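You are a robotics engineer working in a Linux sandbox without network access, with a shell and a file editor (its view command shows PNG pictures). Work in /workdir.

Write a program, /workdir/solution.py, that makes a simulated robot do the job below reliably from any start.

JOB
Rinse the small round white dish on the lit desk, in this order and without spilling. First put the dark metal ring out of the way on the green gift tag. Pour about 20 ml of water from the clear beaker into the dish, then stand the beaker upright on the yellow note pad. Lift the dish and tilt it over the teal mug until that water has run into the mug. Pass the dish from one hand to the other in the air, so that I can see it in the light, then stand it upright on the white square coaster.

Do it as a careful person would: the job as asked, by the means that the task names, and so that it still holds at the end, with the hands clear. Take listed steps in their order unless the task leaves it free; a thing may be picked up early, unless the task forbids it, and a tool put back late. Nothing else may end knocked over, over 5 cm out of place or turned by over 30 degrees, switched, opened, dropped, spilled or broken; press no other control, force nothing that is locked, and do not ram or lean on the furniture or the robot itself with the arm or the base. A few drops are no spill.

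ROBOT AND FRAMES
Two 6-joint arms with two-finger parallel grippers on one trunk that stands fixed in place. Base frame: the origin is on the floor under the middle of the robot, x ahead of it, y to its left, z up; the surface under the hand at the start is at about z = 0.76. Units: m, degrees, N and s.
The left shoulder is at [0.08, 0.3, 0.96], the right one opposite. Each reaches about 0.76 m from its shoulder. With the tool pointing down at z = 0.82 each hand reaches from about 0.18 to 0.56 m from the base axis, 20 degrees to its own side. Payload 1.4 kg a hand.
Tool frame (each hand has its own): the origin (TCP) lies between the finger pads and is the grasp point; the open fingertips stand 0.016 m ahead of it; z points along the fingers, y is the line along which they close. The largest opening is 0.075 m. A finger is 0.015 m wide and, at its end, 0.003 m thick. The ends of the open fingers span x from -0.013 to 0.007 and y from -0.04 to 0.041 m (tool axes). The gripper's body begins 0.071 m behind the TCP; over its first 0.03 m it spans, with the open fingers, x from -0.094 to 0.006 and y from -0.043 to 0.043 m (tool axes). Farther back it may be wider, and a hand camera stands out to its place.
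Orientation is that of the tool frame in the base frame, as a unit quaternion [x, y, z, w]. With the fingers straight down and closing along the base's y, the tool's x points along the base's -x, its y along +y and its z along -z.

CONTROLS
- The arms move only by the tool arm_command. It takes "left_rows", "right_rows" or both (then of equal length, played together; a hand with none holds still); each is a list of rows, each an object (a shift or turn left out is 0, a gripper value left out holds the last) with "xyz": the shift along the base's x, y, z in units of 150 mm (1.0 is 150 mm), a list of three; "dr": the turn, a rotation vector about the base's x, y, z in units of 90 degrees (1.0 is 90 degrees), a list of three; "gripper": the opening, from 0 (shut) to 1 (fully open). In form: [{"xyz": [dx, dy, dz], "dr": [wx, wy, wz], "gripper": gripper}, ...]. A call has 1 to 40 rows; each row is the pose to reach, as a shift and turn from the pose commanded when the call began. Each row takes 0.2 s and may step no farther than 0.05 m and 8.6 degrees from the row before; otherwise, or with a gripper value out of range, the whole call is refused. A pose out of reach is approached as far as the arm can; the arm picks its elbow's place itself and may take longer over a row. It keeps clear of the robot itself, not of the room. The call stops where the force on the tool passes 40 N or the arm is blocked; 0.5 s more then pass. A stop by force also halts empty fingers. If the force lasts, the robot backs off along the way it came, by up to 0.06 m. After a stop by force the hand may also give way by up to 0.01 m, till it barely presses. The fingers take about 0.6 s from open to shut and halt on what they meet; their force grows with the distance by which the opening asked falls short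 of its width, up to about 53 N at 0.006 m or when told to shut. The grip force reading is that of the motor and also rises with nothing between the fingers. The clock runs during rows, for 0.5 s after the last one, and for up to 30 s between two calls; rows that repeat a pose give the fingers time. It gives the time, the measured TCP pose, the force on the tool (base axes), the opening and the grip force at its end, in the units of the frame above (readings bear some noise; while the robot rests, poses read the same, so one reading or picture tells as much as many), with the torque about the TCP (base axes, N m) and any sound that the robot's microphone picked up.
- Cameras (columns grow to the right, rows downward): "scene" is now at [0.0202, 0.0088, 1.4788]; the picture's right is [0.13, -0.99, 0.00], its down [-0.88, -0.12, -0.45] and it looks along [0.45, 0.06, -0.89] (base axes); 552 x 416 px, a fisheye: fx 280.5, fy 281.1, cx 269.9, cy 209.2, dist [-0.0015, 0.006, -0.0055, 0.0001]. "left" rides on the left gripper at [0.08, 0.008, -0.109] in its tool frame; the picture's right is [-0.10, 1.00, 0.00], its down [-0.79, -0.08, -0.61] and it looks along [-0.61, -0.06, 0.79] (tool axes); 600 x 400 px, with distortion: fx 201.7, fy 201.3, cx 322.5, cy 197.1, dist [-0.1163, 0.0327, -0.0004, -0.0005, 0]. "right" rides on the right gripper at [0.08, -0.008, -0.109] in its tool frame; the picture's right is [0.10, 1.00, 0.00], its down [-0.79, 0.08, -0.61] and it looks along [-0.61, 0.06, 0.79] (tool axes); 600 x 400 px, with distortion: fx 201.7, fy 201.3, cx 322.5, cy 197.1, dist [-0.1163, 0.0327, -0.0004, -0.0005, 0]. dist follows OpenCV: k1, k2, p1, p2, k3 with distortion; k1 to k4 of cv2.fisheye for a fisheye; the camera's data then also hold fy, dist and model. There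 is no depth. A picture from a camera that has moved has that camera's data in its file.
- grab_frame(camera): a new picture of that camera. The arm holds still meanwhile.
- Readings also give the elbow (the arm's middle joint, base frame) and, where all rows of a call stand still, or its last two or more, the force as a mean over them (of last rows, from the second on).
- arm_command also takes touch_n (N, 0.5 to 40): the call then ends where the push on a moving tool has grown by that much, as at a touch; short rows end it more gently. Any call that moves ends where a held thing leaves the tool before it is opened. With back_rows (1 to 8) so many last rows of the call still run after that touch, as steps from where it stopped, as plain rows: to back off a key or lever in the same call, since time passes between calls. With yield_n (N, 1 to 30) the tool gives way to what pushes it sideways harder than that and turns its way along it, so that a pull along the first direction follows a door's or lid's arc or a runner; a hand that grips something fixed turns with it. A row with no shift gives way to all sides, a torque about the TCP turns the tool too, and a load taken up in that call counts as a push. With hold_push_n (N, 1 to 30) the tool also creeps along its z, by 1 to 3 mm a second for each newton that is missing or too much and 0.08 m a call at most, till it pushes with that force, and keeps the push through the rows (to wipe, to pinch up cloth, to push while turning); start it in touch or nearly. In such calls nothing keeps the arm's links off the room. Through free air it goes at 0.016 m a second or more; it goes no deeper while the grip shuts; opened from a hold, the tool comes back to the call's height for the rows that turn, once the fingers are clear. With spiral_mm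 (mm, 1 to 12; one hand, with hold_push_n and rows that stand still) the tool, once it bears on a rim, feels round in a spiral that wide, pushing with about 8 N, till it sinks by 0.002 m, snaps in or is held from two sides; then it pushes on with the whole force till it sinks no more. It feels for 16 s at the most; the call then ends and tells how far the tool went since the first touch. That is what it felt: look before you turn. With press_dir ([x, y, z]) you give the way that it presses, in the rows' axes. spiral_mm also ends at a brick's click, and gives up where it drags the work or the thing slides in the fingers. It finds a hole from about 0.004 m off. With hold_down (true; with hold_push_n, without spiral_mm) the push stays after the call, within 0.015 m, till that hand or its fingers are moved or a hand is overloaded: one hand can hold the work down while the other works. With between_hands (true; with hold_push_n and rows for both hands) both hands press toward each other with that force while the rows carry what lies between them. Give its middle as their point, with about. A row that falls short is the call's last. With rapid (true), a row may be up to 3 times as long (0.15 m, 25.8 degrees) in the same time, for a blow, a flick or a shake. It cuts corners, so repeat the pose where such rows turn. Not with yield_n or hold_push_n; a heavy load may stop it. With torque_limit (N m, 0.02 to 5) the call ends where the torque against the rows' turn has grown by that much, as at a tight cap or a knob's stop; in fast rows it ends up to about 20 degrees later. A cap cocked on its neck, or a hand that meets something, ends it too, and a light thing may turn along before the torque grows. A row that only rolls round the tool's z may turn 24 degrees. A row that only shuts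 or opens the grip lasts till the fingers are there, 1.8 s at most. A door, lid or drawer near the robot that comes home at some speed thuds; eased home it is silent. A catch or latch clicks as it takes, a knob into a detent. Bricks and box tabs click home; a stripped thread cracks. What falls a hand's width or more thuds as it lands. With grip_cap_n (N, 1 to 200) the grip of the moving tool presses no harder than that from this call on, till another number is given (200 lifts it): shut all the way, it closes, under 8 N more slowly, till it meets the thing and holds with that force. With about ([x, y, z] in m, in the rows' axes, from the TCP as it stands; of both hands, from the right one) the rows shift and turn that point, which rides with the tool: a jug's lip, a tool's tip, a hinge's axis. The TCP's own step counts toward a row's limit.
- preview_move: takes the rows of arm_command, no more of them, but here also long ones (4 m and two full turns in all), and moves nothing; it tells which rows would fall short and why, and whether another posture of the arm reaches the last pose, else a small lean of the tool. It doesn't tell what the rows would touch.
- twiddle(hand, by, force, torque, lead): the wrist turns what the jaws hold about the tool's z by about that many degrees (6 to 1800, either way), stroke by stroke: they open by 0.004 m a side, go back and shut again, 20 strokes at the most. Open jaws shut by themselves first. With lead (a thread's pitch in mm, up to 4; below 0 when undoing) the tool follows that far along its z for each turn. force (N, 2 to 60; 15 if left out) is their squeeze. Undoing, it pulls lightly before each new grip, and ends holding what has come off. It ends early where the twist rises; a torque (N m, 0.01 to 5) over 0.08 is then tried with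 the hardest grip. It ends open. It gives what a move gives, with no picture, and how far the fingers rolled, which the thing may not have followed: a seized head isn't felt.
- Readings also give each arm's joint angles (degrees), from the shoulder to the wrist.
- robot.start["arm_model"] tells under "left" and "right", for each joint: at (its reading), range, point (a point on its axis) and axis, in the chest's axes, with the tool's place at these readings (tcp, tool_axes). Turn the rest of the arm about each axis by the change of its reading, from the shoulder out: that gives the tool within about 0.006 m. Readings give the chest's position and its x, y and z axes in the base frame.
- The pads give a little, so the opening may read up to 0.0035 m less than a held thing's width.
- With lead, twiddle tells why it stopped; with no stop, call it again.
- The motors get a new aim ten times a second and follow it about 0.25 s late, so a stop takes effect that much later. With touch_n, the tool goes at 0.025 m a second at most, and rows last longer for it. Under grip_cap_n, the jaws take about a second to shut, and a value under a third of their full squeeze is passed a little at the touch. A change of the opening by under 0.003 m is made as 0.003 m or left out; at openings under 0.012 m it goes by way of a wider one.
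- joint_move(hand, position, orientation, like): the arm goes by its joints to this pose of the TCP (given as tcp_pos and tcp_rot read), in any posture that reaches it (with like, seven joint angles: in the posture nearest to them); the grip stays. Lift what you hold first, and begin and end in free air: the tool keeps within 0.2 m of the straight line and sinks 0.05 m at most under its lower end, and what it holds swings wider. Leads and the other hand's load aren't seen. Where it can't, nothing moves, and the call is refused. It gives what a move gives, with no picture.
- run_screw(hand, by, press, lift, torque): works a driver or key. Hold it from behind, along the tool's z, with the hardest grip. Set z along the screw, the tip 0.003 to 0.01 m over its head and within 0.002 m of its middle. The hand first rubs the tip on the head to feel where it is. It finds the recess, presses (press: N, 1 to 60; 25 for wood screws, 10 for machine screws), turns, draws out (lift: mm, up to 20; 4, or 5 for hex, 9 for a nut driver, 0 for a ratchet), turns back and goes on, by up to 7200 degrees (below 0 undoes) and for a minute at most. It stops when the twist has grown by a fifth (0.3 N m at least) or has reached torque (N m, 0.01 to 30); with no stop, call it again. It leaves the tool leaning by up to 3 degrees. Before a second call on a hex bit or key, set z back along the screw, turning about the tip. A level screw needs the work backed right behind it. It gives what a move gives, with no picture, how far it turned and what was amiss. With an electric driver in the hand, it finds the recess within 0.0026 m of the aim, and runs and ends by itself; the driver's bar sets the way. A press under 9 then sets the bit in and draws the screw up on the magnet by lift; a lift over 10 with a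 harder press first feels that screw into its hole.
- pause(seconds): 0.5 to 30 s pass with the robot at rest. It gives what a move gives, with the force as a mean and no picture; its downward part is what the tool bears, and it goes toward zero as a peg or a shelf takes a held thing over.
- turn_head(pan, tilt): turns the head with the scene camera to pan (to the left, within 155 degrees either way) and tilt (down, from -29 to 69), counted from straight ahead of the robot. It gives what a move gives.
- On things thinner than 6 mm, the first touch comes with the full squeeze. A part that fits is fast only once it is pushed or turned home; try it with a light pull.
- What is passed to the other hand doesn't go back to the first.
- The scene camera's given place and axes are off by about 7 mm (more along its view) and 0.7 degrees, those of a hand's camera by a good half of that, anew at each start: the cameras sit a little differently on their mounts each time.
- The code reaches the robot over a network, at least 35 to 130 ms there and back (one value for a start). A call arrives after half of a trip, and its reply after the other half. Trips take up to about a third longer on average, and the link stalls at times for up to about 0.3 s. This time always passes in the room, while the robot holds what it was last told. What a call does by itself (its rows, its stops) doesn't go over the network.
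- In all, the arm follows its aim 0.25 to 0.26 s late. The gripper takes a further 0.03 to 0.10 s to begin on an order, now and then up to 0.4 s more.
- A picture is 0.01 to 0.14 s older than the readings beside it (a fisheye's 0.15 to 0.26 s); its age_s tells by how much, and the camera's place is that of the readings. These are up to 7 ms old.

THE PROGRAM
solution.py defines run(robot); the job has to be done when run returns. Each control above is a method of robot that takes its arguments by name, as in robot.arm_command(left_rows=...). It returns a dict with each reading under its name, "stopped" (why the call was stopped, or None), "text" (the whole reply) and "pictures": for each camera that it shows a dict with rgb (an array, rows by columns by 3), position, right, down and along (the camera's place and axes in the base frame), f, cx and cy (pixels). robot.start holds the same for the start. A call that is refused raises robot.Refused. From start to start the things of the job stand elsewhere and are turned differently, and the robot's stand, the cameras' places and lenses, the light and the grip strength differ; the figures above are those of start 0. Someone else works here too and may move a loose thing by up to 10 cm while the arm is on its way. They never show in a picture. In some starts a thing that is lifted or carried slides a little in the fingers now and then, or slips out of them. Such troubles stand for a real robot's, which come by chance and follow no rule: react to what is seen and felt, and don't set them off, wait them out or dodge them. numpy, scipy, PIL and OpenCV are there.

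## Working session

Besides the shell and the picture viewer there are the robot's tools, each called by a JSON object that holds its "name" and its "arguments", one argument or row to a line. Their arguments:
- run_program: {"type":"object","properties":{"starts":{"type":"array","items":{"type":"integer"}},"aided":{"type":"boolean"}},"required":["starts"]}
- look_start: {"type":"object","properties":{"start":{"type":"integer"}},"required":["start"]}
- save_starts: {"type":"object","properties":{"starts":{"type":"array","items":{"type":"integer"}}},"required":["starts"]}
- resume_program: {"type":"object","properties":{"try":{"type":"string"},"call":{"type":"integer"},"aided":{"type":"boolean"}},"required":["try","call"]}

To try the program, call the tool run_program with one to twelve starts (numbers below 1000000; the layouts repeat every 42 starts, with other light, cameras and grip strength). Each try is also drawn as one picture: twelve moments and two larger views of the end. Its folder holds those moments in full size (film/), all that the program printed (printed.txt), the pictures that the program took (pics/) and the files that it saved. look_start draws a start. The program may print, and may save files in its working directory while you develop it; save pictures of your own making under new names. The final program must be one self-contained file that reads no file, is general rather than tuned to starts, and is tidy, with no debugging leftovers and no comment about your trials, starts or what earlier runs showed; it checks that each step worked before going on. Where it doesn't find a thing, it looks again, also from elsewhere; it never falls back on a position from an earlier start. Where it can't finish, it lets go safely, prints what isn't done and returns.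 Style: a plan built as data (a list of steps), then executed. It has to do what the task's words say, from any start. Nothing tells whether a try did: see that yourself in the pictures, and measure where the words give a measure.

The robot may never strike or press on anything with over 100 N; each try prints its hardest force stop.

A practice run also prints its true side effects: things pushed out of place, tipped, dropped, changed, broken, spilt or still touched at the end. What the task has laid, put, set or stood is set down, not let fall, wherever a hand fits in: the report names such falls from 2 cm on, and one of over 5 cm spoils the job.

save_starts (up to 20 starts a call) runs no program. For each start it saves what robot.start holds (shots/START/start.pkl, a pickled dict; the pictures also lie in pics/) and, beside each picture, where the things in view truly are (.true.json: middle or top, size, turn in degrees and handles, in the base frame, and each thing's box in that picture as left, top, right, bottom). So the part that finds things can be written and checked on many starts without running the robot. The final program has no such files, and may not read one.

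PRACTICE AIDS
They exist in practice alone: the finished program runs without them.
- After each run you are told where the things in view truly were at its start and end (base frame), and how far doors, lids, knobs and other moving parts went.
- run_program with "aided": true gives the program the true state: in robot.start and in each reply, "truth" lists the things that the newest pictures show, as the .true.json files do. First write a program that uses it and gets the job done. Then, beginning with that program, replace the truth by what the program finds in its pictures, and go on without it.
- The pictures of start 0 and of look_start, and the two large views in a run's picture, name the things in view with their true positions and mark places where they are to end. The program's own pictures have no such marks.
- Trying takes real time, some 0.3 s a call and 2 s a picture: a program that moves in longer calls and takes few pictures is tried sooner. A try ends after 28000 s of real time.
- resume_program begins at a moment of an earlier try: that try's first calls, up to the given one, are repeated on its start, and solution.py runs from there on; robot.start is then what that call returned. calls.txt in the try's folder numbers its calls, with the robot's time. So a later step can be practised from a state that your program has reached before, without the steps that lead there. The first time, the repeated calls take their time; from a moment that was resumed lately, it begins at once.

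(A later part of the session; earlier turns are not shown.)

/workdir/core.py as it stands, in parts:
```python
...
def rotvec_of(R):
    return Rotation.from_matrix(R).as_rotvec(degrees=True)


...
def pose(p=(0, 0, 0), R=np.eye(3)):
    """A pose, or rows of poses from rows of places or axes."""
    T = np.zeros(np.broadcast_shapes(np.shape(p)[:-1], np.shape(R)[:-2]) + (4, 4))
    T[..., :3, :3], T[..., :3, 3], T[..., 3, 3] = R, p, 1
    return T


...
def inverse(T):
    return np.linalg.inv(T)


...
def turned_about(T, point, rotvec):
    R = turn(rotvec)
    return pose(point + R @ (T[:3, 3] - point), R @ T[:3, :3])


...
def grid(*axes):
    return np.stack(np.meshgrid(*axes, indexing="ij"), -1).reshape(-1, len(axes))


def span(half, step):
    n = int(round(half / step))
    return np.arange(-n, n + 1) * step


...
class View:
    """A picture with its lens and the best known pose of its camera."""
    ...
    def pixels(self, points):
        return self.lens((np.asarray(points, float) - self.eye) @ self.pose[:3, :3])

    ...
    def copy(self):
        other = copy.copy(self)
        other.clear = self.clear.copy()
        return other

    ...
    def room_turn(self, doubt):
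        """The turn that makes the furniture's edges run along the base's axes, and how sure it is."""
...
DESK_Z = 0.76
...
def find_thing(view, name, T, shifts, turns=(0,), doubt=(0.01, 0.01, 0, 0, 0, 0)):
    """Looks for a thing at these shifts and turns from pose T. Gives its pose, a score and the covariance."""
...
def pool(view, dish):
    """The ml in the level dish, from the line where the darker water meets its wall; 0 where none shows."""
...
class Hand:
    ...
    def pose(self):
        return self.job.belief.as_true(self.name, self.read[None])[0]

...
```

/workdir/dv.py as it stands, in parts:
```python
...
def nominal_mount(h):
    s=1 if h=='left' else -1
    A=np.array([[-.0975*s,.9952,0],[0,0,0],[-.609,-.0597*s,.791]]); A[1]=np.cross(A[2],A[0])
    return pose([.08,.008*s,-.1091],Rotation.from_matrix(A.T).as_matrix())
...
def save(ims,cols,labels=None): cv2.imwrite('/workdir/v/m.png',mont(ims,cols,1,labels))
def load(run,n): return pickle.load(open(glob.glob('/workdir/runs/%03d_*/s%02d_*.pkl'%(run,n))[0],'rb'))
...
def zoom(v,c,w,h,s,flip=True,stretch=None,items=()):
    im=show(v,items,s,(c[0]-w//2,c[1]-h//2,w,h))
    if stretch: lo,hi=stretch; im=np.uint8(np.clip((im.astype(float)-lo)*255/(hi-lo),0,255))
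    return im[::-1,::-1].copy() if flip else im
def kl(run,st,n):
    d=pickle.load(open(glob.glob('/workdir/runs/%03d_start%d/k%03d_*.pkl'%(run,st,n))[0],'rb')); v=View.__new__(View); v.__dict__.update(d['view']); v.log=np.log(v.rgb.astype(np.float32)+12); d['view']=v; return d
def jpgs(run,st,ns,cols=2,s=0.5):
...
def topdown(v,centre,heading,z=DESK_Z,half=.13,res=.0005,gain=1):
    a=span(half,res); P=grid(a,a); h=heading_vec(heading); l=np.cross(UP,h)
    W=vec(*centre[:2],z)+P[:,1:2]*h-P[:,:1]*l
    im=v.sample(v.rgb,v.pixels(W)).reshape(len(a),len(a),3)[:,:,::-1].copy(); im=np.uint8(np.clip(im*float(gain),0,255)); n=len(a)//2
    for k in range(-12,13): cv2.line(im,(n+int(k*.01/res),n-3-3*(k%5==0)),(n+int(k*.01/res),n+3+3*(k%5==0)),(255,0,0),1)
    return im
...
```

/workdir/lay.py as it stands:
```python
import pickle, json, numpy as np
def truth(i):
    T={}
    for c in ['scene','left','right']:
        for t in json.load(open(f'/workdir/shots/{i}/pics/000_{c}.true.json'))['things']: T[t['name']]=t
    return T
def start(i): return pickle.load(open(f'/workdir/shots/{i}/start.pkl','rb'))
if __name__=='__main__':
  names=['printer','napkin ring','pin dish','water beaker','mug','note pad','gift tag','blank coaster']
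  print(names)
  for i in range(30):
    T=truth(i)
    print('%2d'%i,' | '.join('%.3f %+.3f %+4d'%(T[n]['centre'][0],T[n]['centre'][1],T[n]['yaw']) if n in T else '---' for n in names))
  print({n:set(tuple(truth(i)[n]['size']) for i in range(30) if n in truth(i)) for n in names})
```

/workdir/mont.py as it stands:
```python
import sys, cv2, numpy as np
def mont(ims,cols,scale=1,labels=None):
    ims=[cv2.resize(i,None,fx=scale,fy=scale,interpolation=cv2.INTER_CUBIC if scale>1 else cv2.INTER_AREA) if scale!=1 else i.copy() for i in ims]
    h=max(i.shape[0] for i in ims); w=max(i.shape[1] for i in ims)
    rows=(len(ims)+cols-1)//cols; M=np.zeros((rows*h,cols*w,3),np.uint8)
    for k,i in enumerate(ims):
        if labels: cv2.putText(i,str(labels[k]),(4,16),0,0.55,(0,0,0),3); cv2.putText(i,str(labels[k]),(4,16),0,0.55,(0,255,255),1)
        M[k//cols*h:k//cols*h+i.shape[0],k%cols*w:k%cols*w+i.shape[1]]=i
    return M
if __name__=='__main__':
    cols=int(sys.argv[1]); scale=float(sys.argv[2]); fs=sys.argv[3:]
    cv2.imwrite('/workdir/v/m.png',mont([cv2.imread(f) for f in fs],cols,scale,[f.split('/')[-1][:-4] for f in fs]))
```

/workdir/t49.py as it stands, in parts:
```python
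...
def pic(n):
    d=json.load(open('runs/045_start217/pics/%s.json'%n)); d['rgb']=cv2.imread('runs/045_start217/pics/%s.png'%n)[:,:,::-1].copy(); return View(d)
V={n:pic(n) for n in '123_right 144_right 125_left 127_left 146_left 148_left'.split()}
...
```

```bash
cd /workdir && cat > t54.py <<'EOF'
"""Pictures of the filled dish, the emptied dish and the end, for runs of the self-contained file."""
from dv import *
import sys,os,re
def pic(dr,n):
    d=json.load(open(dr+'pics/%s.json'%n)); d['rgb']=cv2.imread(dr+'pics/%s.png'%n)[:,:,::-1].copy(); return View(d)
ims=[];lab=[]
for a in sys.argv[1:]:
    r,st=map(int,a.split(':')); dr='runs/%03d_start%d/'%(r,st)
    N=sorted(f[:-4] for f in os.listdir(dr+'pics') if f.endswith('png'))[3:]
    dbl=[i for i in range(len(N)-2) if 'scene' in N[i] and 'scene' in N[i+1] and 'scene' not in N[i+2]]
    i=dbl[-1]+2; v=pic(dr,N[i]); h=N[i].split('_')[1]
    tool=v.pose@inverse(nominal_mount(h)); R,_=v.room_turn(4); v.pose=turned_about(v.pose,tool[:3,3],rotvec_of(R))
    best=max((find_thing(v,'dish',pose([x,y,DESK_Z]),grid(span(.027,.003),span(.027,.003),span(.008,.008)),(0,),(.008,.008,.008,0,0,0)) for x in(.42,.47,.52) for y in(.03,-.02,-.07) if np.hypot(x-tool[0,3],y-tool[1,3])<.14),key=lambda f:f[1])
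    print(a,N[i],'dish score %.2f pool %.1f ml'%(best[1],pool(v,best[0])))
    ims.append(cv2.resize(topdown(v,best[0][:3,3]+[0,.06,0],0,half=.085,res=.0005),(300,300))); lab.append(a+' filled')
    sc=[k for k in range(i,len(N)) if 'scene' in N[k]]; w=pic(dr,N[sc[1]-1])
    ims.append(cv2.resize(w.rgb[:,100:500,::-1],(300,300))); lab.append('emptied')
    w=pic(dr,N[-1]); c=w.pixels(best[0][:3,3]+[.08,-.03,0]).astype(int); ims.append(zoom(w,c,150,150,2,flip=False)); lab.append('end')
save(ims,6,lab)
EOF
python t54.py 47:30 47:31 47:32 47:34 47:35
```

```text
47:30 107_left dish score 1.00 pool 20.1 ml
47:31 102_left dish score 1.00 pool 21.1 ml
47:32 102_left dish score 1.00 pool 17.5 ml
47:34 108_left dish score 0.77 pool 19.0 ml
47:35 113_left dish score 1.00 pool 22.2 ml
```

View /workdir/v/m.png

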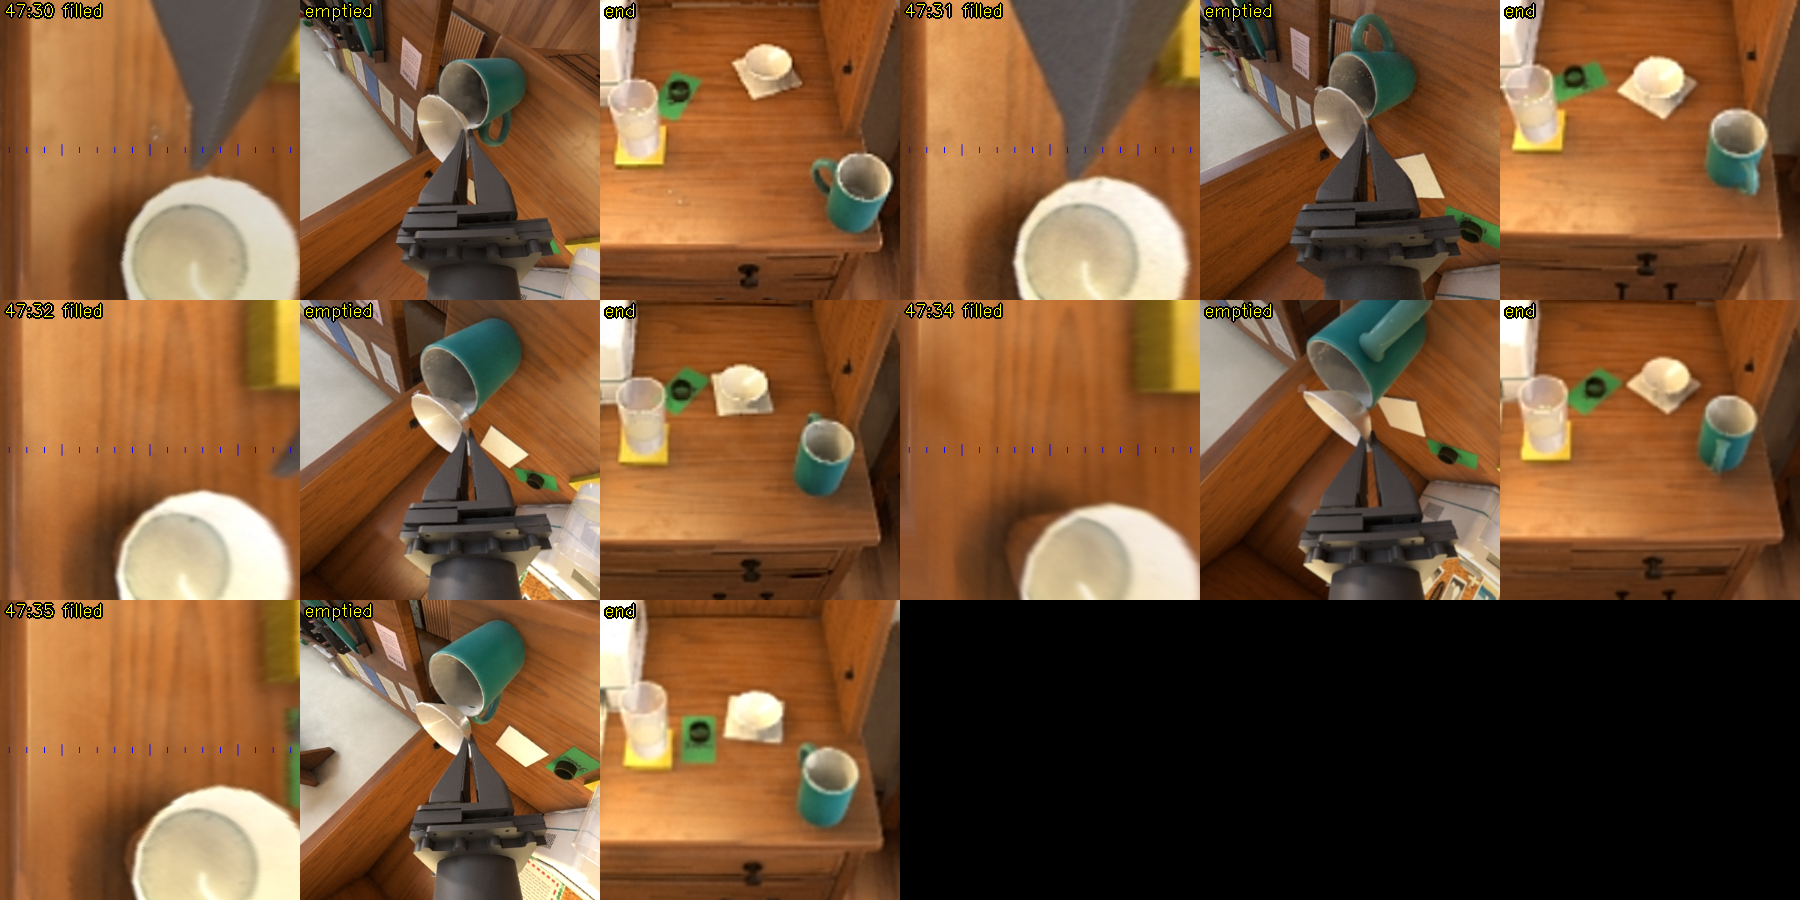

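{"name": "run_program", "arguments": {
  "starts": [75,117,159,52,42,201]
}}

```text
start 75: the program ran to its end; ended at 249 s after 132 calls; force stops 0; side effects: none; picture: runs/049_start75/film.png
truly, at the start (base frame, m): napkin ring middle [0.47, -0.02, 0.773], turned -90.0 degrees; gift tag middle [0.702, 0.04, 0.761], turned 46.0 degrees; water beaker middle [0.473, 0.089, 0.815], turned 101.0 degrees; pin dish middle [0.47, -0.02, 0.773], turned -90.0 degrees; note pad middle [0.565, 0.115, 0.766], turned -90.0 degrees; mug middle [0.429, -0.142, 0.807], turned -86.0 degrees; blank coaster middle [0.649, -0.14, 0.762], turned 175.0 degrees; copy paper stack middle [0.587, 0.31, 0.776], turned -90.0 degrees; bookplate middle [0.55, -0.45, 0.761], turned -94.0 degrees; desk light switch middle [0.638, -0.208, 0.866], slid to 0.012 (shut 0.0, open 0.012); stapler head middle [0.518, -0.59, 0.808], turned to -0.0 degrees (shut 0.0, open 12.0); printer power button middle [0.68, 0.445, 0.912], slid to -0.0 (shut 0.0, open 0.002); desk top drawer middle [0.597, 0.173, 0.663], slid to 0.0 (shut 0.0, open 0.368); stapler middle [0.52, -0.59, 0.78], turned -90.0 degrees; folded glasses middle [0.48, 0.61, 0.781], turned -140.0 degrees; printer middle [0.661, 0.31, 0.834], turned -90.0 degrees
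truly, at the end (base frame, m): napkin ring middle [0.689, 0.045, 0.77], turned -69.0 degrees; gift tag middle [0.703, 0.04, 0.761], turned 46.0 degrees; water beaker middle [0.566, 0.114, 0.827], turned 120.0 degrees; pin dish middle [0.647, -0.14, 0.777], turned 157.0 degrees; note pad middle [0.565, 0.115, 0.766], turned -90.0 degrees; mug middle [0.429, -0.142, 0.807], turned -86.0 degrees; blank coaster middle [0.649, -0.14, 0.762], turned 175.0 degrees; bookplate middle [0.55, -0.45, 0.761], turned -94.0 degrees; stapler head middle [0.518, -0.59, 0.808], turned to -0.0 degrees (shut 0.0, open 12.0); copy paper stack middle [0.587, 0.31, 0.776], turned -90.0 degrees; stapler middle [0.52, -0.59, 0.78], turned -90.0 degrees; printer test page button middle [0.68, 0.415, 0.912], slid to -0.0 (shut 0.0, open 0.002); printer power button middle [0.68, 0.445, 0.912], slid to -0.0 (shut 0.0, open 0.002); hole punch lever middle [0.537, -0.72, 0.883], turned to -0.0 degrees (shut 0.0, open 32.0)
truly, parts that move: desk light switch slides from 0 (shut) to 12 (open) mm: 12 at the start, 12 to 12 on the way, 12 at the end; stapler head turns from 0 (shut) to 12 (open) degrees: -0 at the start, -0 to -0 on the way, -0 at the end; printer power button slides from 0 (shut) to 2 (open) mm: -0 at the start, -0 to -0 on the way, -0 at the end; desk top drawer slides from 0 (shut) to 368 (open) mm: 0 at the start, 0 to 0 on the way, 0 at the end; computer power button slides from 0 (shut) to 2 (open) mm: -0 at the start, -0 to -0 on the way, -0 at the end; hole punch lever turns from 0 (shut) to 32 (open) degrees: -0 at the start, -0 to -0 on the way, -0 at the end; printer test page button slides from 0 (shut) to 2 (open) mm: -0 at the start, -0 to -0 on the way, -0 at the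 end; desk middle drawer slides from 0 (shut) to 368 (open) mm: 0 at the start, 0 to 0 on the way, 0 at the end

start 117: the program ran to its end; ended at 276 s after 149 calls; force stops 0; side effects: none; picture: runs/049_start117/film.png
truly, at the start (base frame, m): napkin ring middle [0.47, -0.02, 0.773], turned -90.0 degrees; gift tag middle [0.702, 0.04, 0.761], turned 46.0 degrees; water beaker middle [0.473, 0.089, 0.815], turned 101.0 degrees; pin dish middle [0.47, -0.02, 0.773], turned -90.0 degrees; note pad middle [0.565, 0.115, 0.766], turned -90.0 degrees; mug middle [0.429, -0.142, 0.807], turned -86.0 degrees; blank coaster middle [0.649, -0.14, 0.762], turned 175.0 degrees; copy paper stack middle [0.587, 0.31, 0.776], turned -90.0 degrees; bookplate middle [0.55, -0.45, 0.761], turned -94.0 degrees; desk light switch middle [0.638, -0.208, 0.866], slid to 0.012 (shut 0.0, open 0.012); stapler head middle [0.518, -0.59, 0.808], turned to -0.0 degrees (shut 0.0, open 12.0); desk top drawer middle [0.597, 0.173, 0.663], slid to 0.0 (shut 0.0, open 0.368); stapler middle [0.52, -0.59, 0.78], turned -90.0 degrees; folded glasses middle [0.48, 0.61, 0.781], turned -140.0 degrees; printer middle [0.661, 0.31, 0.834], turned -90.0 degrees; computer power button middle [0.538, 0.65, 0.874], slid to -0.0 (shut 0.0, open 0.002)
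truly, at the end (base frame, m): napkin ring middle [0.69, 0.044, 0.77], turned -76.0 degrees; gift tag middle [0.704, 0.039, 0.761], turned 46.0 degrees; water beaker middle [0.567, 0.114, 0.827], turned 123.0 degrees; pin dish middle [0.652, -0.139, 0.777], turned 157.0 degrees; note pad middle [0.565, 0.115, 0.766], turned -90.0 degrees; mug middle [0.429, -0.142, 0.807], turned -86.0 degrees; blank coaster middle [0.649, -0.14, 0.762], turned 175.0 degrees; bookplate middle [0.55, -0.45, 0.761], turned -94.0 degrees; stapler head middle [0.518, -0.59, 0.808], turned to -0.0 degrees (shut 0.0, open 12.0); copy paper stack middle [0.587, 0.31, 0.776], turned -90.0 degrees; stapler middle [0.52, -0.59, 0.78], turned -90.0 degrees; printer test page button middle [0.68, 0.415, 0.912], slid to -0.0 (shut 0.0, open 0.002); printer power button middle [0.68, 0.445, 0.912], slid to -0.0 (shut 0.0, open 0.002); hole punch lever middle [0.537, -0.72, 0.883], turned to -0.0 degrees (shut 0.0, open 32.0)
truly, parts that move: desk light switch slides from 0 (shut) to 12 (open) mm: 12 at the start, 12 to 12 on the way, 12 at the end; stapler head turns from 0 (shut) to 12 (open) degrees: -0 at the start, -0 to -0 on the way, -0 at the end; desk top drawer slides from 0 (shut) to 368 (open) mm: 0 at the start, 0 to 0 on the way, 0 at the end; computer power button slides from 0 (shut) to 2 (open) mm: -0 at the start, -0 to -0 on the way, -0 at the end; hole punch lever turns from 0 (shut) to 32 (open) degrees: -0 at the start, -0 to -0 on the way, -0 at the end; desk middle drawer slides from 0 (shut) to 368 (open) mm: 0 at the start, 0 to 0 on the way, 0 at the end; printer test page button slides from 0 (shut) to 2 (open) mm: -0 at the start, -0 to -0 on the way, -0 at the end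; printer toner lid turns from 0 (shut) to 80 (open) degrees: -0 at the start, -0 to -0 on the way, -0 at the end
Setback in 'put the ring on the gift tag': the left hand has no free way.
Setback in 'put the ring on the gift tag': the left hand has no free way.

start 159: the program ran to its end; ended at 251 s after 135 calls; force stops 0; side effects: none; picture: runs/049_start159/film.png
truly, at the start (base frame, m): napkin ring middle [0.47, -0.02, 0.773], turned -90.0 degrees; gift tag middle [0.702, 0.04, 0.761], turned 46.0 degrees; water beaker middle [0.473, 0.089, 0.815], turned 101.0 degrees; pin dish middle [0.47, -0.02, 0.773], turned -90.0 degrees; note pad middle [0.565, 0.115, 0.766], turned -90.0 degrees; mug middle [0.429, -0.142, 0.807], turned -86.0 degrees; blank coaster middle [0.649, -0.14, 0.762], turned 175.0 degrees; copy paper stack middle [0.587, 0.31, 0.776], turned -90.0 degrees; bookplate middle [0.55, -0.45, 0.761], turned -94.0 degrees; desk light switch middle [0.638, -0.208, 0.866], slid to 0.012 (shut 0.0, open 0.012); printer power button middle [0.68, 0.445, 0.912], slid to -0.0 (shut 0.0, open 0.002); stapler head middle [0.518, -0.59, 0.808], turned to -0.0 degrees (shut 0.0, open 12.0); desk top drawer middle [0.597, 0.173, 0.663], slid to 0.0 (shut 0.0, open 0.368); stapler middle [0.52, -0.59, 0.78], turned -90.0 degrees; folded glasses middle [0.48, 0.61, 0.781], turned -140.0 degrees; printer middle [0.661, 0.31, 0.834], turned -90.0 degrees
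truly, at the end (base frame, m): napkin ring middle [0.695, 0.051, 0.77], turned -69.0 degrees; gift tag middle [0.703, 0.039, 0.761], turned 46.0 degrees; water beaker middle [0.567, 0.114, 0.827], turned 119.0 degrees; pin dish middle [0.651, -0.141, 0.777], turned 158.0 degrees; note pad middle [0.565, 0.115, 0.766], turned -90.0 degrees; mug middle [0.429, -0.142, 0.807], turned -86.0 degrees; blank coaster middle [0.649, -0.14, 0.762], turned 175.0 degrees; bookplate middle [0.55, -0.45, 0.761], turned -94.0 degrees; stapler head middle [0.518, -0.59, 0.808], turned to -0.0 degrees (shut 0.0, open 12.0); copy paper stack middle [0.587, 0.31, 0.776], turned -90.0 degrees; stapler middle [0.52, -0.59, 0.78], turned -90.0 degrees; printer test page button middle [0.68, 0.415, 0.912], slid to -0.0 (shut 0.0, open 0.002); printer power button middle [0.68, 0.445, 0.912], slid to -0.0 (shut 0.0, open 0.002); hole punch lever middle [0.537, -0.72, 0.883], turned to -0.0 degrees (shut 0.0, open 32.0)
truly, parts that move: desk light switch slides from 0 (shut) to 12 (open) mm: 12 at the start, 12 to 12 on the way, 12 at the end; printer power button slides from 0 (shut) to 2 (open) mm: -0 at the start, -0 to -0 on the way, -0 at the end; stapler head turns from 0 (shut) to 12 (open) degrees: -0 at the start, -0 to -0 on the way, -0 at the end; desk top drawer slides from 0 (shut) to 368 (open) mm: 0 at the start, 0 to 0 on the way, 0 at the end; computer power button slides from 0 (shut) to 2 (open) mm: -0 at the start, -0 to -0 on the way, -0 at the end; hole punch lever turns from 0 (shut) to 32 (open) degrees: -0 at the start, -0 to -0 on the way, -0 at the end; desk middle drawer slides from 0 (shut) to 368 (open) mm: 0 at the start, 0 to 0 on the way, 0 at the end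; printer test page button slides from 0 (shut) to 2 (open) mm: -0 at the start, -0 to -0 on the way, -0 at the end

start 52: the program ran to its end; ended at 247 s after 134 calls; force stops 0; side effects: none; picture: runs/049_start52/film.png
truly, at the start (base frame, m): napkin ring middle [0.47, -0.02, 0.773], turned -90.0 degrees; gift tag middle [0.676, 0.054, 0.761], turned 160.0 degrees; water beaker middle [0.466, 0.072, 0.815], turned -94.0 degrees; pin dish middle [0.47, -0.02, 0.773], turned -90.0 degrees; note pad middle [0.588, 0.073, 0.766], turned -83.0 degrees; mug middle [0.456, -0.161, 0.807], turned 57.0 degrees; blank coaster middle [0.635, -0.109, 0.762], turned -63.0 degrees; copy paper stack middle [0.587, 0.31, 0.776], turned -90.0 degrees; bookplate middle [0.55, -0.45, 0.761], turned -94.0 degrees; desk light switch middle [0.638, -0.208, 0.866], slid to 0.012 (shut 0.0, open 0.012); printer test page button middle [0.68, 0.415, 0.912], slid to -0.0 (shut 0.0, open 0.002); printer power button middle [0.68, 0.445, 0.912], slid to -0.0 (shut 0.0, open 0.002); stapler head middle [0.518, -0.59, 0.808], turned to -0.0 degrees (shut 0.0, open 12.0); desk top drawer middle [0.597, 0.173, 0.663], slid to 0.0 (shut 0.0, open 0.368); stapler middle [0.52, -0.59, 0.78], turned -90.0 degrees; folded glasses middle [0.48, 0.61, 0.781], turned -140.0 degrees
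truly, at the end (base frame, m): napkin ring middle [0.682, 0.055, 0.77], turned -137.0 degrees; gift tag middle [0.676, 0.054, 0.761], turned 160.0 degrees; water beaker middle [0.591, 0.072, 0.827], turned -89.0 degrees; pin dish middle [0.635, -0.108, 0.777], turned 166.0 degrees; note pad middle [0.588, 0.073, 0.766], turned -83.0 degrees; mug middle [0.456, -0.161, 0.807], turned 57.0 degrees; blank coaster middle [0.635, -0.109, 0.762], turned -63.0 degrees; bookplate middle [0.55, -0.45, 0.761], turned -94.0 degrees; stapler head middle [0.518, -0.59, 0.808], turned to -0.0 degrees (shut 0.0, open 12.0); copy paper stack middle [0.587, 0.31, 0.776], turned -90.0 degrees; stapler middle [0.52, -0.59, 0.78], turned -90.0 degrees; printer test page button middle [0.68, 0.415, 0.912], slid to -0.0 (shut 0.0, open 0.002); desk light switch middle [0.638, -0.208, 0.866], slid to 0.012 (shut 0.0, open 0.012); printer power button middle [0.68, 0.445, 0.912], slid to -0.0 (shut 0.0, open 0.002); hole punch lever middle [0.537, -0.72, 0.883], turned to -0.0 degrees (shut 0.0, open 32.0)
truly, parts that move: desk light switch slides from 0 (shut) to 12 (open) mm: 12 at the start, 12 to 12 on the way, 12 at the end; printer test page button slides from 0 (shut) to 2 (open) mm: -0 at the start, -0 to -0 on the way, -0 at the end; printer power button slides from 0 (shut) to 2 (open) mm: -0 at the start, -0 to -0 on the way, -0 at the end; stapler head turns from 0 (shut) to 12 (open) degrees: -0 at the start, -0 to -0 on the way, -0 at the end; desk top drawer slides from 0 (shut) to 368 (open) mm: 0 at the start, 0 to 0 on the way, 0 at the end; computer power button slides from 0 (shut) to 2 (open) mm: -0 at the start, -0 to -0 on the way, -0 at the end; hole punch lever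 turns from 0 (shut) to 32 (open) degrees: -0 at the start, -0 to -0 on the way, -0 at the end; desk middle drawer slides from 0 (shut) to 368 (open) mm: 0 at the start, 0 to 0 on the way, 0 at the end

start 42: the program ran to its end; ended at 226 s after 128 calls; force stops 0; side effects: none; picture: runs/049_start42/film.png
truly, at the start (base frame, m): napkin ring middle [0.47, 0.03, 0.773], turned -90.0 degrees; gift tag middle [0.699, 0.128, 0.761], turned -168.0 degrees; water beaker middle [0.47, 0.17, 0.815], turned -90.0 degrees; pin dish middle [0.47, 0.03, 0.773], turned -90.0 degrees; note pad middle [0.565, 0.165, 0.766], turned -90.0 degrees; mug middle [0.477, -0.115, 0.807], turned 60.0 degrees; blank coaster middle [0.679, -0.014, 0.762], turned 77.0 degrees; bookplate middle [0.55, -0.4, 0.761], turned -94.0 degrees; copy paper stack middle [0.587, 0.36, 0.776], turned -90.0 degrees; desk light switch middle [0.638, -0.158, 0.866], slid to 0.012 (shut 0.0, open 0.012); stapler head middle [0.518, -0.54, 0.808], turned to -0.0 degrees (shut 0.0, open 12.0); stapler middle [0.52, -0.54, 0.78], turned -90.0 degrees; desk top drawer middle [0.597, 0.223, 0.663], slid to 0.0 (shut 0.0, open 0.368); printer test page button middle [0.68, 0.465, 0.912], slid to -0.0 (shut 0.0, open 0.002); printer power button middle [0.68, 0.495, 0.912], slid to -0.0 (shut 0.0, open 0.002); printer middle [0.661, 0.36, 0.834], turned -90.0 degrees
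truly, at the end (base frame, m): napkin ring middle [0.695, 0.127, 0.77], turned -44.0 degrees; gift tag middle [0.699, 0.128, 0.761], turned -168.0 degrees; water beaker middle [0.568, 0.166, 0.827], turned -101.0 degrees; pin dish middle [0.679, -0.013, 0.777], turned 158.0 degrees; note pad middle [0.565, 0.165, 0.766], turned -90.0 degrees; mug middle [0.477, -0.115, 0.807], turned 60.0 degrees; blank coaster middle [0.679, -0.014, 0.762], turned 77.0 degrees; stapler head middle [0.518, -0.54, 0.808], turned to -0.0 degrees (shut 0.0, open 12.0); bookplate middle [0.55, -0.4, 0.761], turned -94.0 degrees; stapler middle [0.52, -0.54, 0.78], turned -90.0 degrees; copy paper stack middle [0.587, 0.36, 0.776], turned -90.0 degrees; hole punch lever middle [0.537, -0.67, 0.883], turned to -0.0 degrees (shut 0.0, open 32.0); printer test page button middle [0.68, 0.465, 0.912], slid to -0.0 (shut 0.0, open 0.002); printer power button middle [0.68, 0.495, 0.912], slid to -0.0 (shut 0.0, open 0.002); hole punch ram middle [0.56, -0.67, 0.797], slid to -0.0 (shut 0.0, open 0.016); hole punch middle [0.55, -0.67, 0.791], turned -90.0 degrees
truly, parts that move: desk light switch slides from 0 (shut) to 12 (open) mm: 12 at the start, 12 to 12 on the way, 12 at the end; stapler head turns from 0 (shut) to 12 (open) degrees: -0 at the start, -0 to -0 on the way, -0 at the end; desk top drawer slides from 0 (shut) to 368 (open) mm: 0 at the start, 0 to 0 on the way, 0 at the end; printer test page button slides from 0 (shut) to 2 (open) mm: -0 at the start, -0 to -0 on the way, -0 at the end; printer power button slides from 0 (shut) to 2 (open) mm: -0 at the start, -0 to -0 on the way, -0 at the end; hole punch lever turns from 0 (shut) to 32 (open) degrees: -0 at the start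, -0 to -0 on the way, -0 at the end; desk middle drawer slides from 0 (shut) to 368 (open) mm: 0 at the start, 0 to 0 on the way, 0 at the end; hole punch ram slides from 0 (shut) to 16 (open) mm: -0 at the start, -0 to -0 on the way, -0 at the end

start 201: the program ran to its end; ended at 255 s after 139 calls; force stops 0; side effects: none; picture: runs/049_start201/film.png
truly, at the start (base frame, m): napkin ring middle [0.47, -0.02, 0.773], turned -90.0 degrees; gift tag middle [0.702, 0.04, 0.761], turned 46.0 degrees; water beaker middle [0.473, 0.089, 0.815], turned 101.0 degrees; pin dish middle [0.47, -0.02, 0.773], turned -90.0 degrees; note pad middle [0.565, 0.115, 0.766], turned -90.0 degrees; mug middle [0.429, -0.142, 0.807], turned -86.0 degrees; blank coaster middle [0.649, -0.14, 0.762], turned 175.0 degrees; copy paper stack middle [0.587, 0.31, 0.776], turned -90.0 degrees; bookplate middle [0.55, -0.45, 0.761], turned -94.0 degrees; desk light switch middle [0.638, -0.208, 0.866], slid to 0.012 (shut 0.0, open 0.012); stapler head middle [0.518, -0.59, 0.808], turned to -0.0 degrees (shut 0.0, open 12.0); printer power button middle [0.68, 0.445, 0.912], slid to -0.0 (shut 0.0, open 0.002); desk top drawer middle [0.597, 0.173, 0.663], slid to 0.0 (shut 0.0, open 0.368); stapler middle [0.52, -0.59, 0.78], turned -90.0 degrees; folded glasses middle [0.48, 0.61, 0.781], turned -140.0 degrees; printer middle [0.661, 0.31, 0.834], turned -90.0 degrees
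truly, at the end (base frame, m): napkin ring middle [0.689, 0.045, 0.77], turned -79.0 degrees; gift tag middle [0.702, 0.04, 0.761], turned 46.0 degrees; water beaker middle [0.566, 0.113, 0.827], turned 120.0 degrees; pin dish middle [0.653, -0.143, 0.777], turned 158.0 degrees; note pad middle [0.565, 0.115, 0.766], turned -90.0 degrees; mug middle [0.429, -0.142, 0.807], turned -86.0 degrees; blank coaster middle [0.649, -0.14, 0.762], turned 175.0 degrees; bookplate middle [0.55, -0.45, 0.761], turned -94.0 degrees; stapler head middle [0.518, -0.59, 0.808], turned to -0.0 degrees (shut 0.0, open 12.0); copy paper stack middle [0.587, 0.31, 0.776], turned -90.0 degrees; stapler middle [0.52, -0.59, 0.78], turned -90.0 degrees; printer test page button middle [0.68, 0.415, 0.912], slid to -0.0 (shut 0.0, open 0.002); printer power button middle [0.68, 0.445, 0.912], slid to -0.0 (shut 0.0, open 0.002); hole punch lever middle [0.537, -0.72, 0.883], turned to -0.0 degrees (shut 0.0, open 32.0)
truly, parts that move: desk light switch slides from 0 (shut) to 12 (open) mm: 12 at the start, 12 to 12 on the way, 12 at the end; stapler head turns from 0 (shut) to 12 (open) degrees: -0 at the start, -0 to -0 on the way, -0 at the end; printer power button slides from 0 (shut) to 2 (open) mm: -0 at the start, -0 to -0 on the way, -0 at the end; desk top drawer slides from 0 (shut) to 368 (open) mm: 0 at the start, 0 to 0 on the way, 0 at the end; computer power button slides from 0 (shut) to 2 (open) mm: -0 at the start, -0 to -0 on the way, -0 at the end; hole punch lever turns from 0 (shut) to 32 (open) degrees: -0 at the start, -0 to -0 on the way, -0 at the end; desk middle drawer slides from 0 (shut) to 368 (open) mm: 0 at the start, 0 to 0 on the way, 0 at the end;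 printer test page button slides from 0 (shut) to 2 (open) mm: -0 at the start, -0 to -0 on the way, -0 at the end
```

```bash
cd /workdir; wc -l o0.txt o1.txt; cat o0.txt o1.txt | awk '$2!="ok" || $5<2 || $0 !~ / 0 \[\]$/' | cut -c1-330; for d in runs/049_*; do echo $d; grep -h "way out\|SETBACK\|^!!\|POURED\|MOVED" $d/log.txt | cut -c1-150; done
```

```text
  31 o0.txt
  22 o1.txt
  53 total
1000 ok 16s worst 2 mm put the ring on the gi follow<line<holding<set_down 2 ["Setback in 'put the ring on the gift tag': there is no room to take the ring to the tag."]
1014 ok 46s worst -4 mm stand the dish on the  follow<let_go<set_down<carry_out 0 []
runs/049_start117
SETBACK put the ring on the gift tag the left hand has no free way
SETBACK put the ring on the gift tag the left hand has no free way
way out [ 0.    -0.016  0.02 ] 5.978286004039702 inf
POURED 18.4 trim 0.1
way out [0. 0. 0.] 0.05182689967879961 0.05182689967879961
way out [-0.016  0.     0.   ] 2.1367985190952123 inf
way out [0. 0. 0.] 0.0037803013003844805 0.0037803013003844805
runs/049_start159
way out [ 0.    -0.016  0.   ] 3.387737748753593 inf
POURED 20.1 trim -0.2
way out [0. 0. 0.] 0.04982469156120242 0.04982469156120242
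way out [-0.016  0.     0.   ] 1.645152992284983 inf
way out [0. 0. 0.] 0.005623735158002511 0.005623735158002511
runs/049_start201
way out [ 0.    -0.016  0.02 ] 7.144521293460281 inf
POURED 18.9 trim 0.0
way out [0. 0. 0.] 0.03365611707414399 0.03365611707414399
way out [-0.016  0.     0.   ] 2.114093102903187 inf
way out [0. 0. 0.] 0.006121245130027179 0.006121245130027179
runs/049_start42
way out [0. 0. 0.] 0.26824759722080094 0.26824759722080094
POURED 20.0 trim -0.2
way out [0. 0. 0.] 0.05473324947617479 0.05473324947617479
way out [-0.016  0.     0.   ] 2.283467247611622 5.347766622509432
way out [0. 0. 0.] 0.14493090508477574 0.14493090508477574
runs/049_start52
way out [0. 0. 0.] 0.8644218552033726 0.8644218552033726
POURED 21.6 trim -0.4
way out [0. 0. 0.] 0.03634718141368168 0.03634718141368168
way out [0. 0. 0.] 0.08317474026310698 0.08317474026310698
way out [0. 0. 0.] 0.10661543461027895 0.10661543461027895
runs/049_start75
way out [-0.016 -0.016  0.02 ] 3.594543662146948 inf
POURED 19.9 trim -0.2
way out [0. 0. 0.] 0.043177624617348455 0.043177624617348455
way out [-0.016  0.     0.   ] 1.3355874672690717 inf
way out [0. 0. 0.] 0.006374838033040224 0.006374838033040224
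```

```bash
cd /workdir && sed -n '/===== 3/,/===== 4/p' runs/049_start117/log.txt | grep -v "  > k\|^look\|^survey" | cut -c1-230
```

```text
===== 3 put the ring on the gift tag
plan ring left 39 0.75 9.25 -12.800671561369846
plan ring left 42 0.78 6.69 -12.800671561369846
plan ring left 46 0.80 7.36 -12.800671561369846
plan ring left 52 0.77 8.26 -12.800671561369846
plan ring right 39 1.29 20.66 -10.75507448088674
plan ring right 42 1.33 11.90 -10.75507448088674
plan ring right 46 1.31 10.41 -5.755074480886741
plan ring right 52 1.31 13.06 -10.75507448088674
drive left 51.5 to [ 0.4478 -0.0141  0.8755] off [-0.4  1.2 -1.2] [ 0.1  0.5 -0.2] bias [ 0.13  0.14 -0.23  0.21  0.04  0.07] gap 0.045
spot left dish score 0.94 off [ 0.4 -0.7 -1.6] sd [0.5 0.2 0.4]
spot left ring score 0.84 off [-0.2 -1.3  0.6] sd [1.6 0.4 1. ]
drive left 54.0 to [ 0.4626 -0.0182  0.8122] off [-0.8 -0.4  2.2] [ 0.2  0.2 -0.2] bias [ 0.08  0.31 -0.07 -0.24  0.07  0.15] gap 0.045
spot left dish score 0.75 off [ 1.9  0.6 -1.7] sd [0.6 0.2 0.3]
spot left ring score 1.00 off [-0.6  0.9  0.7] sd [1.8 0.5 0.5]
drive left 55.8 to [ 0.4628 -0.0181  0.8122] off [-0.1 -0.8 -1.4] [ 0.1 -0.  -0.1] bias [ 0.01  0.14 -0.   -0.15  0.01  0.15] gap 0.045
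drive left 58.0 to [ 0.4628 -0.0181  0.7872] off [ 0.2 -0.1  1.5] [ 0.1  0.1 -0.1] bias [ 0.01  0.14 -0.   -0.15  0.01  0.15] gap 0.045
grip left 0 -> 0.0331 55.3 [ 0.463  -0.0184  0.7886] [-0.2, -0.4, 3.2]
drive left 61.8 to [ 0.463  -0.0184  0.8286] off [-0.6  1.6 -3.7] [ 0.2  0.3 -0.2] bias [ 0.01 -0.04 -0.17 -0.02  0.01  0.15] gap 0.0331
held left ring score 0.93 moved [-0.9 -0.2  1. ] [ 0.1  2.2 -0.1] gap 0.0331
set down ring [-0.0158  0.0051  0.001 ] 0.0 (array([[ 25.6971,  77.3034,  36.1631,  19.9651, 108.3038,  11.4268]]), array([5.6284]))
SETBACK put the ring on the gift tag the left hand has no free way
drive left 66.5 to [ 0.4624 -0.0168  0.8348] off [ 0.2 -0.4 -1.9] [0. 0. 0.] bias [ 0.01 -0.21 -0.16  0.15  0.01  0.15] gap 0.0331
drive left 74.3 to [0.4385 0.2726 0.8942] off [-0.5  0.8  0.8] [ 0.2 -0.   0.2] bias [-0.02 -0.07 -0.17  0.02 -0.22  0.15] gap 0.0331
desk [ 0.3977 -0.2461 -0.0007] fit 0.79 [ 0.4097  0.8021 -0.3958]
set down ring [-0.0158  0.0051  0.001 ] 0.0 (array([[ 25.6971,  77.3034,  36.1631,  19.9651, 108.3038,  11.4268]]), array([5.6284]))
SETBACK put the ring on the gift tag the left hand has no free way
drive left 81.2 to [0.4379 0.2735 0.9049] off [ 0.1 -0.8  2. ] [-0.2  0.  -0.4] bias [-0.02  0.07  0.02 -0.31 -0.22  0.15] gap 0.0331
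drive left 84.8 to [0.4413 0.264  0.8942] off [-0.4  0.  -1.5] [-0.6  0.2 -0.1] bias [ 0.14  0.11 -0.13 -0.17  0.22  0.18] gap 0.0331
desk [ 0.3948 -0.2453 -0.0041] fit 0.87 [ 0.3394  1.1773 -0.341 ]
set down ring [-0.0158  0.0051  0.001 ] 0.0 (array([[ 25.6971,  77.3034,  36.1631,  19.9651, 108.3038,  11.4268]]), array([5.6284]))
drive left 98.1 to [0.6791 0.0469 0.8252] off [-1.  -1.8  1.1] [0.2 0.1 0.1] bias [-0.01 -0.04  0.36 -0.61  0.01  0.08] gap 0.0331
held left ring score 0.97 moved [0. 0. 0.] [0. 0. 0.] gap 0.0331
spot left tag score 1.00 off [ 2.  -6.2  0. ] sd [0.6 0.2 0.4]
set down ring [-0.0159  0.005   0.0031] 6.9999999999999725 (array([[ 27.9426,  76.024 ,  41.4736,  12.6583, 114.0273,   7.5797]]), array([10.8148]))
drive left 103.1 to [0.6776 0.0427 0.8262] off [-0.2 -0.4 -1.6] [-0.3  0.1 -0.1] bias [ 0.02 -0.01  0.09 -0.35  0.2  -0.01] gap 0.0331
held left ring score 0.81 moved [0. 0. 0.] [0. 0. 0.] gap 0.0331
spot left tag score 0.99 off [-2.2 -0.8  0.7] sd [0.7 0.2 0.3]
drive left 107.3 to [0.6772 0.0425 0.7942] off [ 0.8 -0.4  5.6] [-0.2 -0.4 -0.2] bias [ 0.03  0.45 -0.24 -0.15  0.29 -0.01] gap 0.0331
held left ring score 0.99 moved [0. 0. 0.] [0. 0. 0.] gap 0.0331
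spot left tag score 0.95 off [-3.7 -0.5  0.2] sd [1.2 0.3 0.4]
drive left 109.2 to [0.677  0.0424 0.7942] off [ 0.7  0.5 -1.7] [0.1 0.  0. ] bias [ 0.06  0.18  0.08 -0.23  0.25  0.06] gap 0.0331
drive left 110.8 to [0.677  0.0424 0.7942] off [-0.4  1.  -3.8] [0.3 0.3 0.1] bias [ 0.06 -0.11  0.25 -0.32  0.25  0.09] gap 0.0331
drive left 112.4 to [0.677  0.0424 0.7842] off [-0.6  0.2  2.2] [ 0.1 -0.1  0.4] bias [ 0.06 -0.11  0.25 -0.32  0.25  0.09] gap 0.0331
drive left 113.9 to [0.677  0.0424 0.7842] off [ 1.4 -0.8  2.6] [-0.1 -0.6  0.1] bias [ 0.06 -0.11  0.25 -0.32  0.25  0.09] gap 0.0331
grip left 0.045 -> 0.0451 0.0 [0.6784 0.0414 0.7866] [-0.3, -0.7, 0.5]
way out [ 0.    -0.016  0.02 ] 5.978286004039702 inf
drive left 117.9 to [0.6619 0.0254 0.8929] off [-1.1  0.8 -5.5] [ 0.1  0.4 -0.2] bias [ 0.09  0.04 -0.66  0.25  0.39  0.14] gap 0.0451
spot left ring score 0.58 off [3.9 0.7 0.1] sd [1.3 0.3 1. ]
drive left 124.5 to [0.29 0.37 0.97] off [3.  1.1 8.4] [ 0.8 -1.   0.1] bias [-0.17  0.23  0.12  0.02 -0.02  0.01] gap 0.0451
== state 3 after call 62 real 165s
===== 4 pour 20 ml into the dish
```

{"name": "save_starts", "arguments": {
  "starts": [30,31,32,33,34,35]
}}

```text
shots/30: start.pkl, pics/000_scene.true.json, pics/000_right.true.json, pics/000_left.true.json
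shots/31: start.pkl, pics/000_scene.true.json, pics/000_right.true.json, pics/000_left.true.json
shots/32: start.pkl, pics/000_scene.true.json, pics/000_right.true.json, pics/000_left.true.json
shots/33: start.pkl, pics/000_scene.true.json, pics/000_right.true.json, pics/000_left.true.json
shots/34: start.pkl, pics/000_scene.true.json, pics/000_right.true.json, pics/000_left.true.json
shots/35: start.pkl, pics/000_scene.true.json, pics/000_right.true.json, pics/000_left.true.json
```

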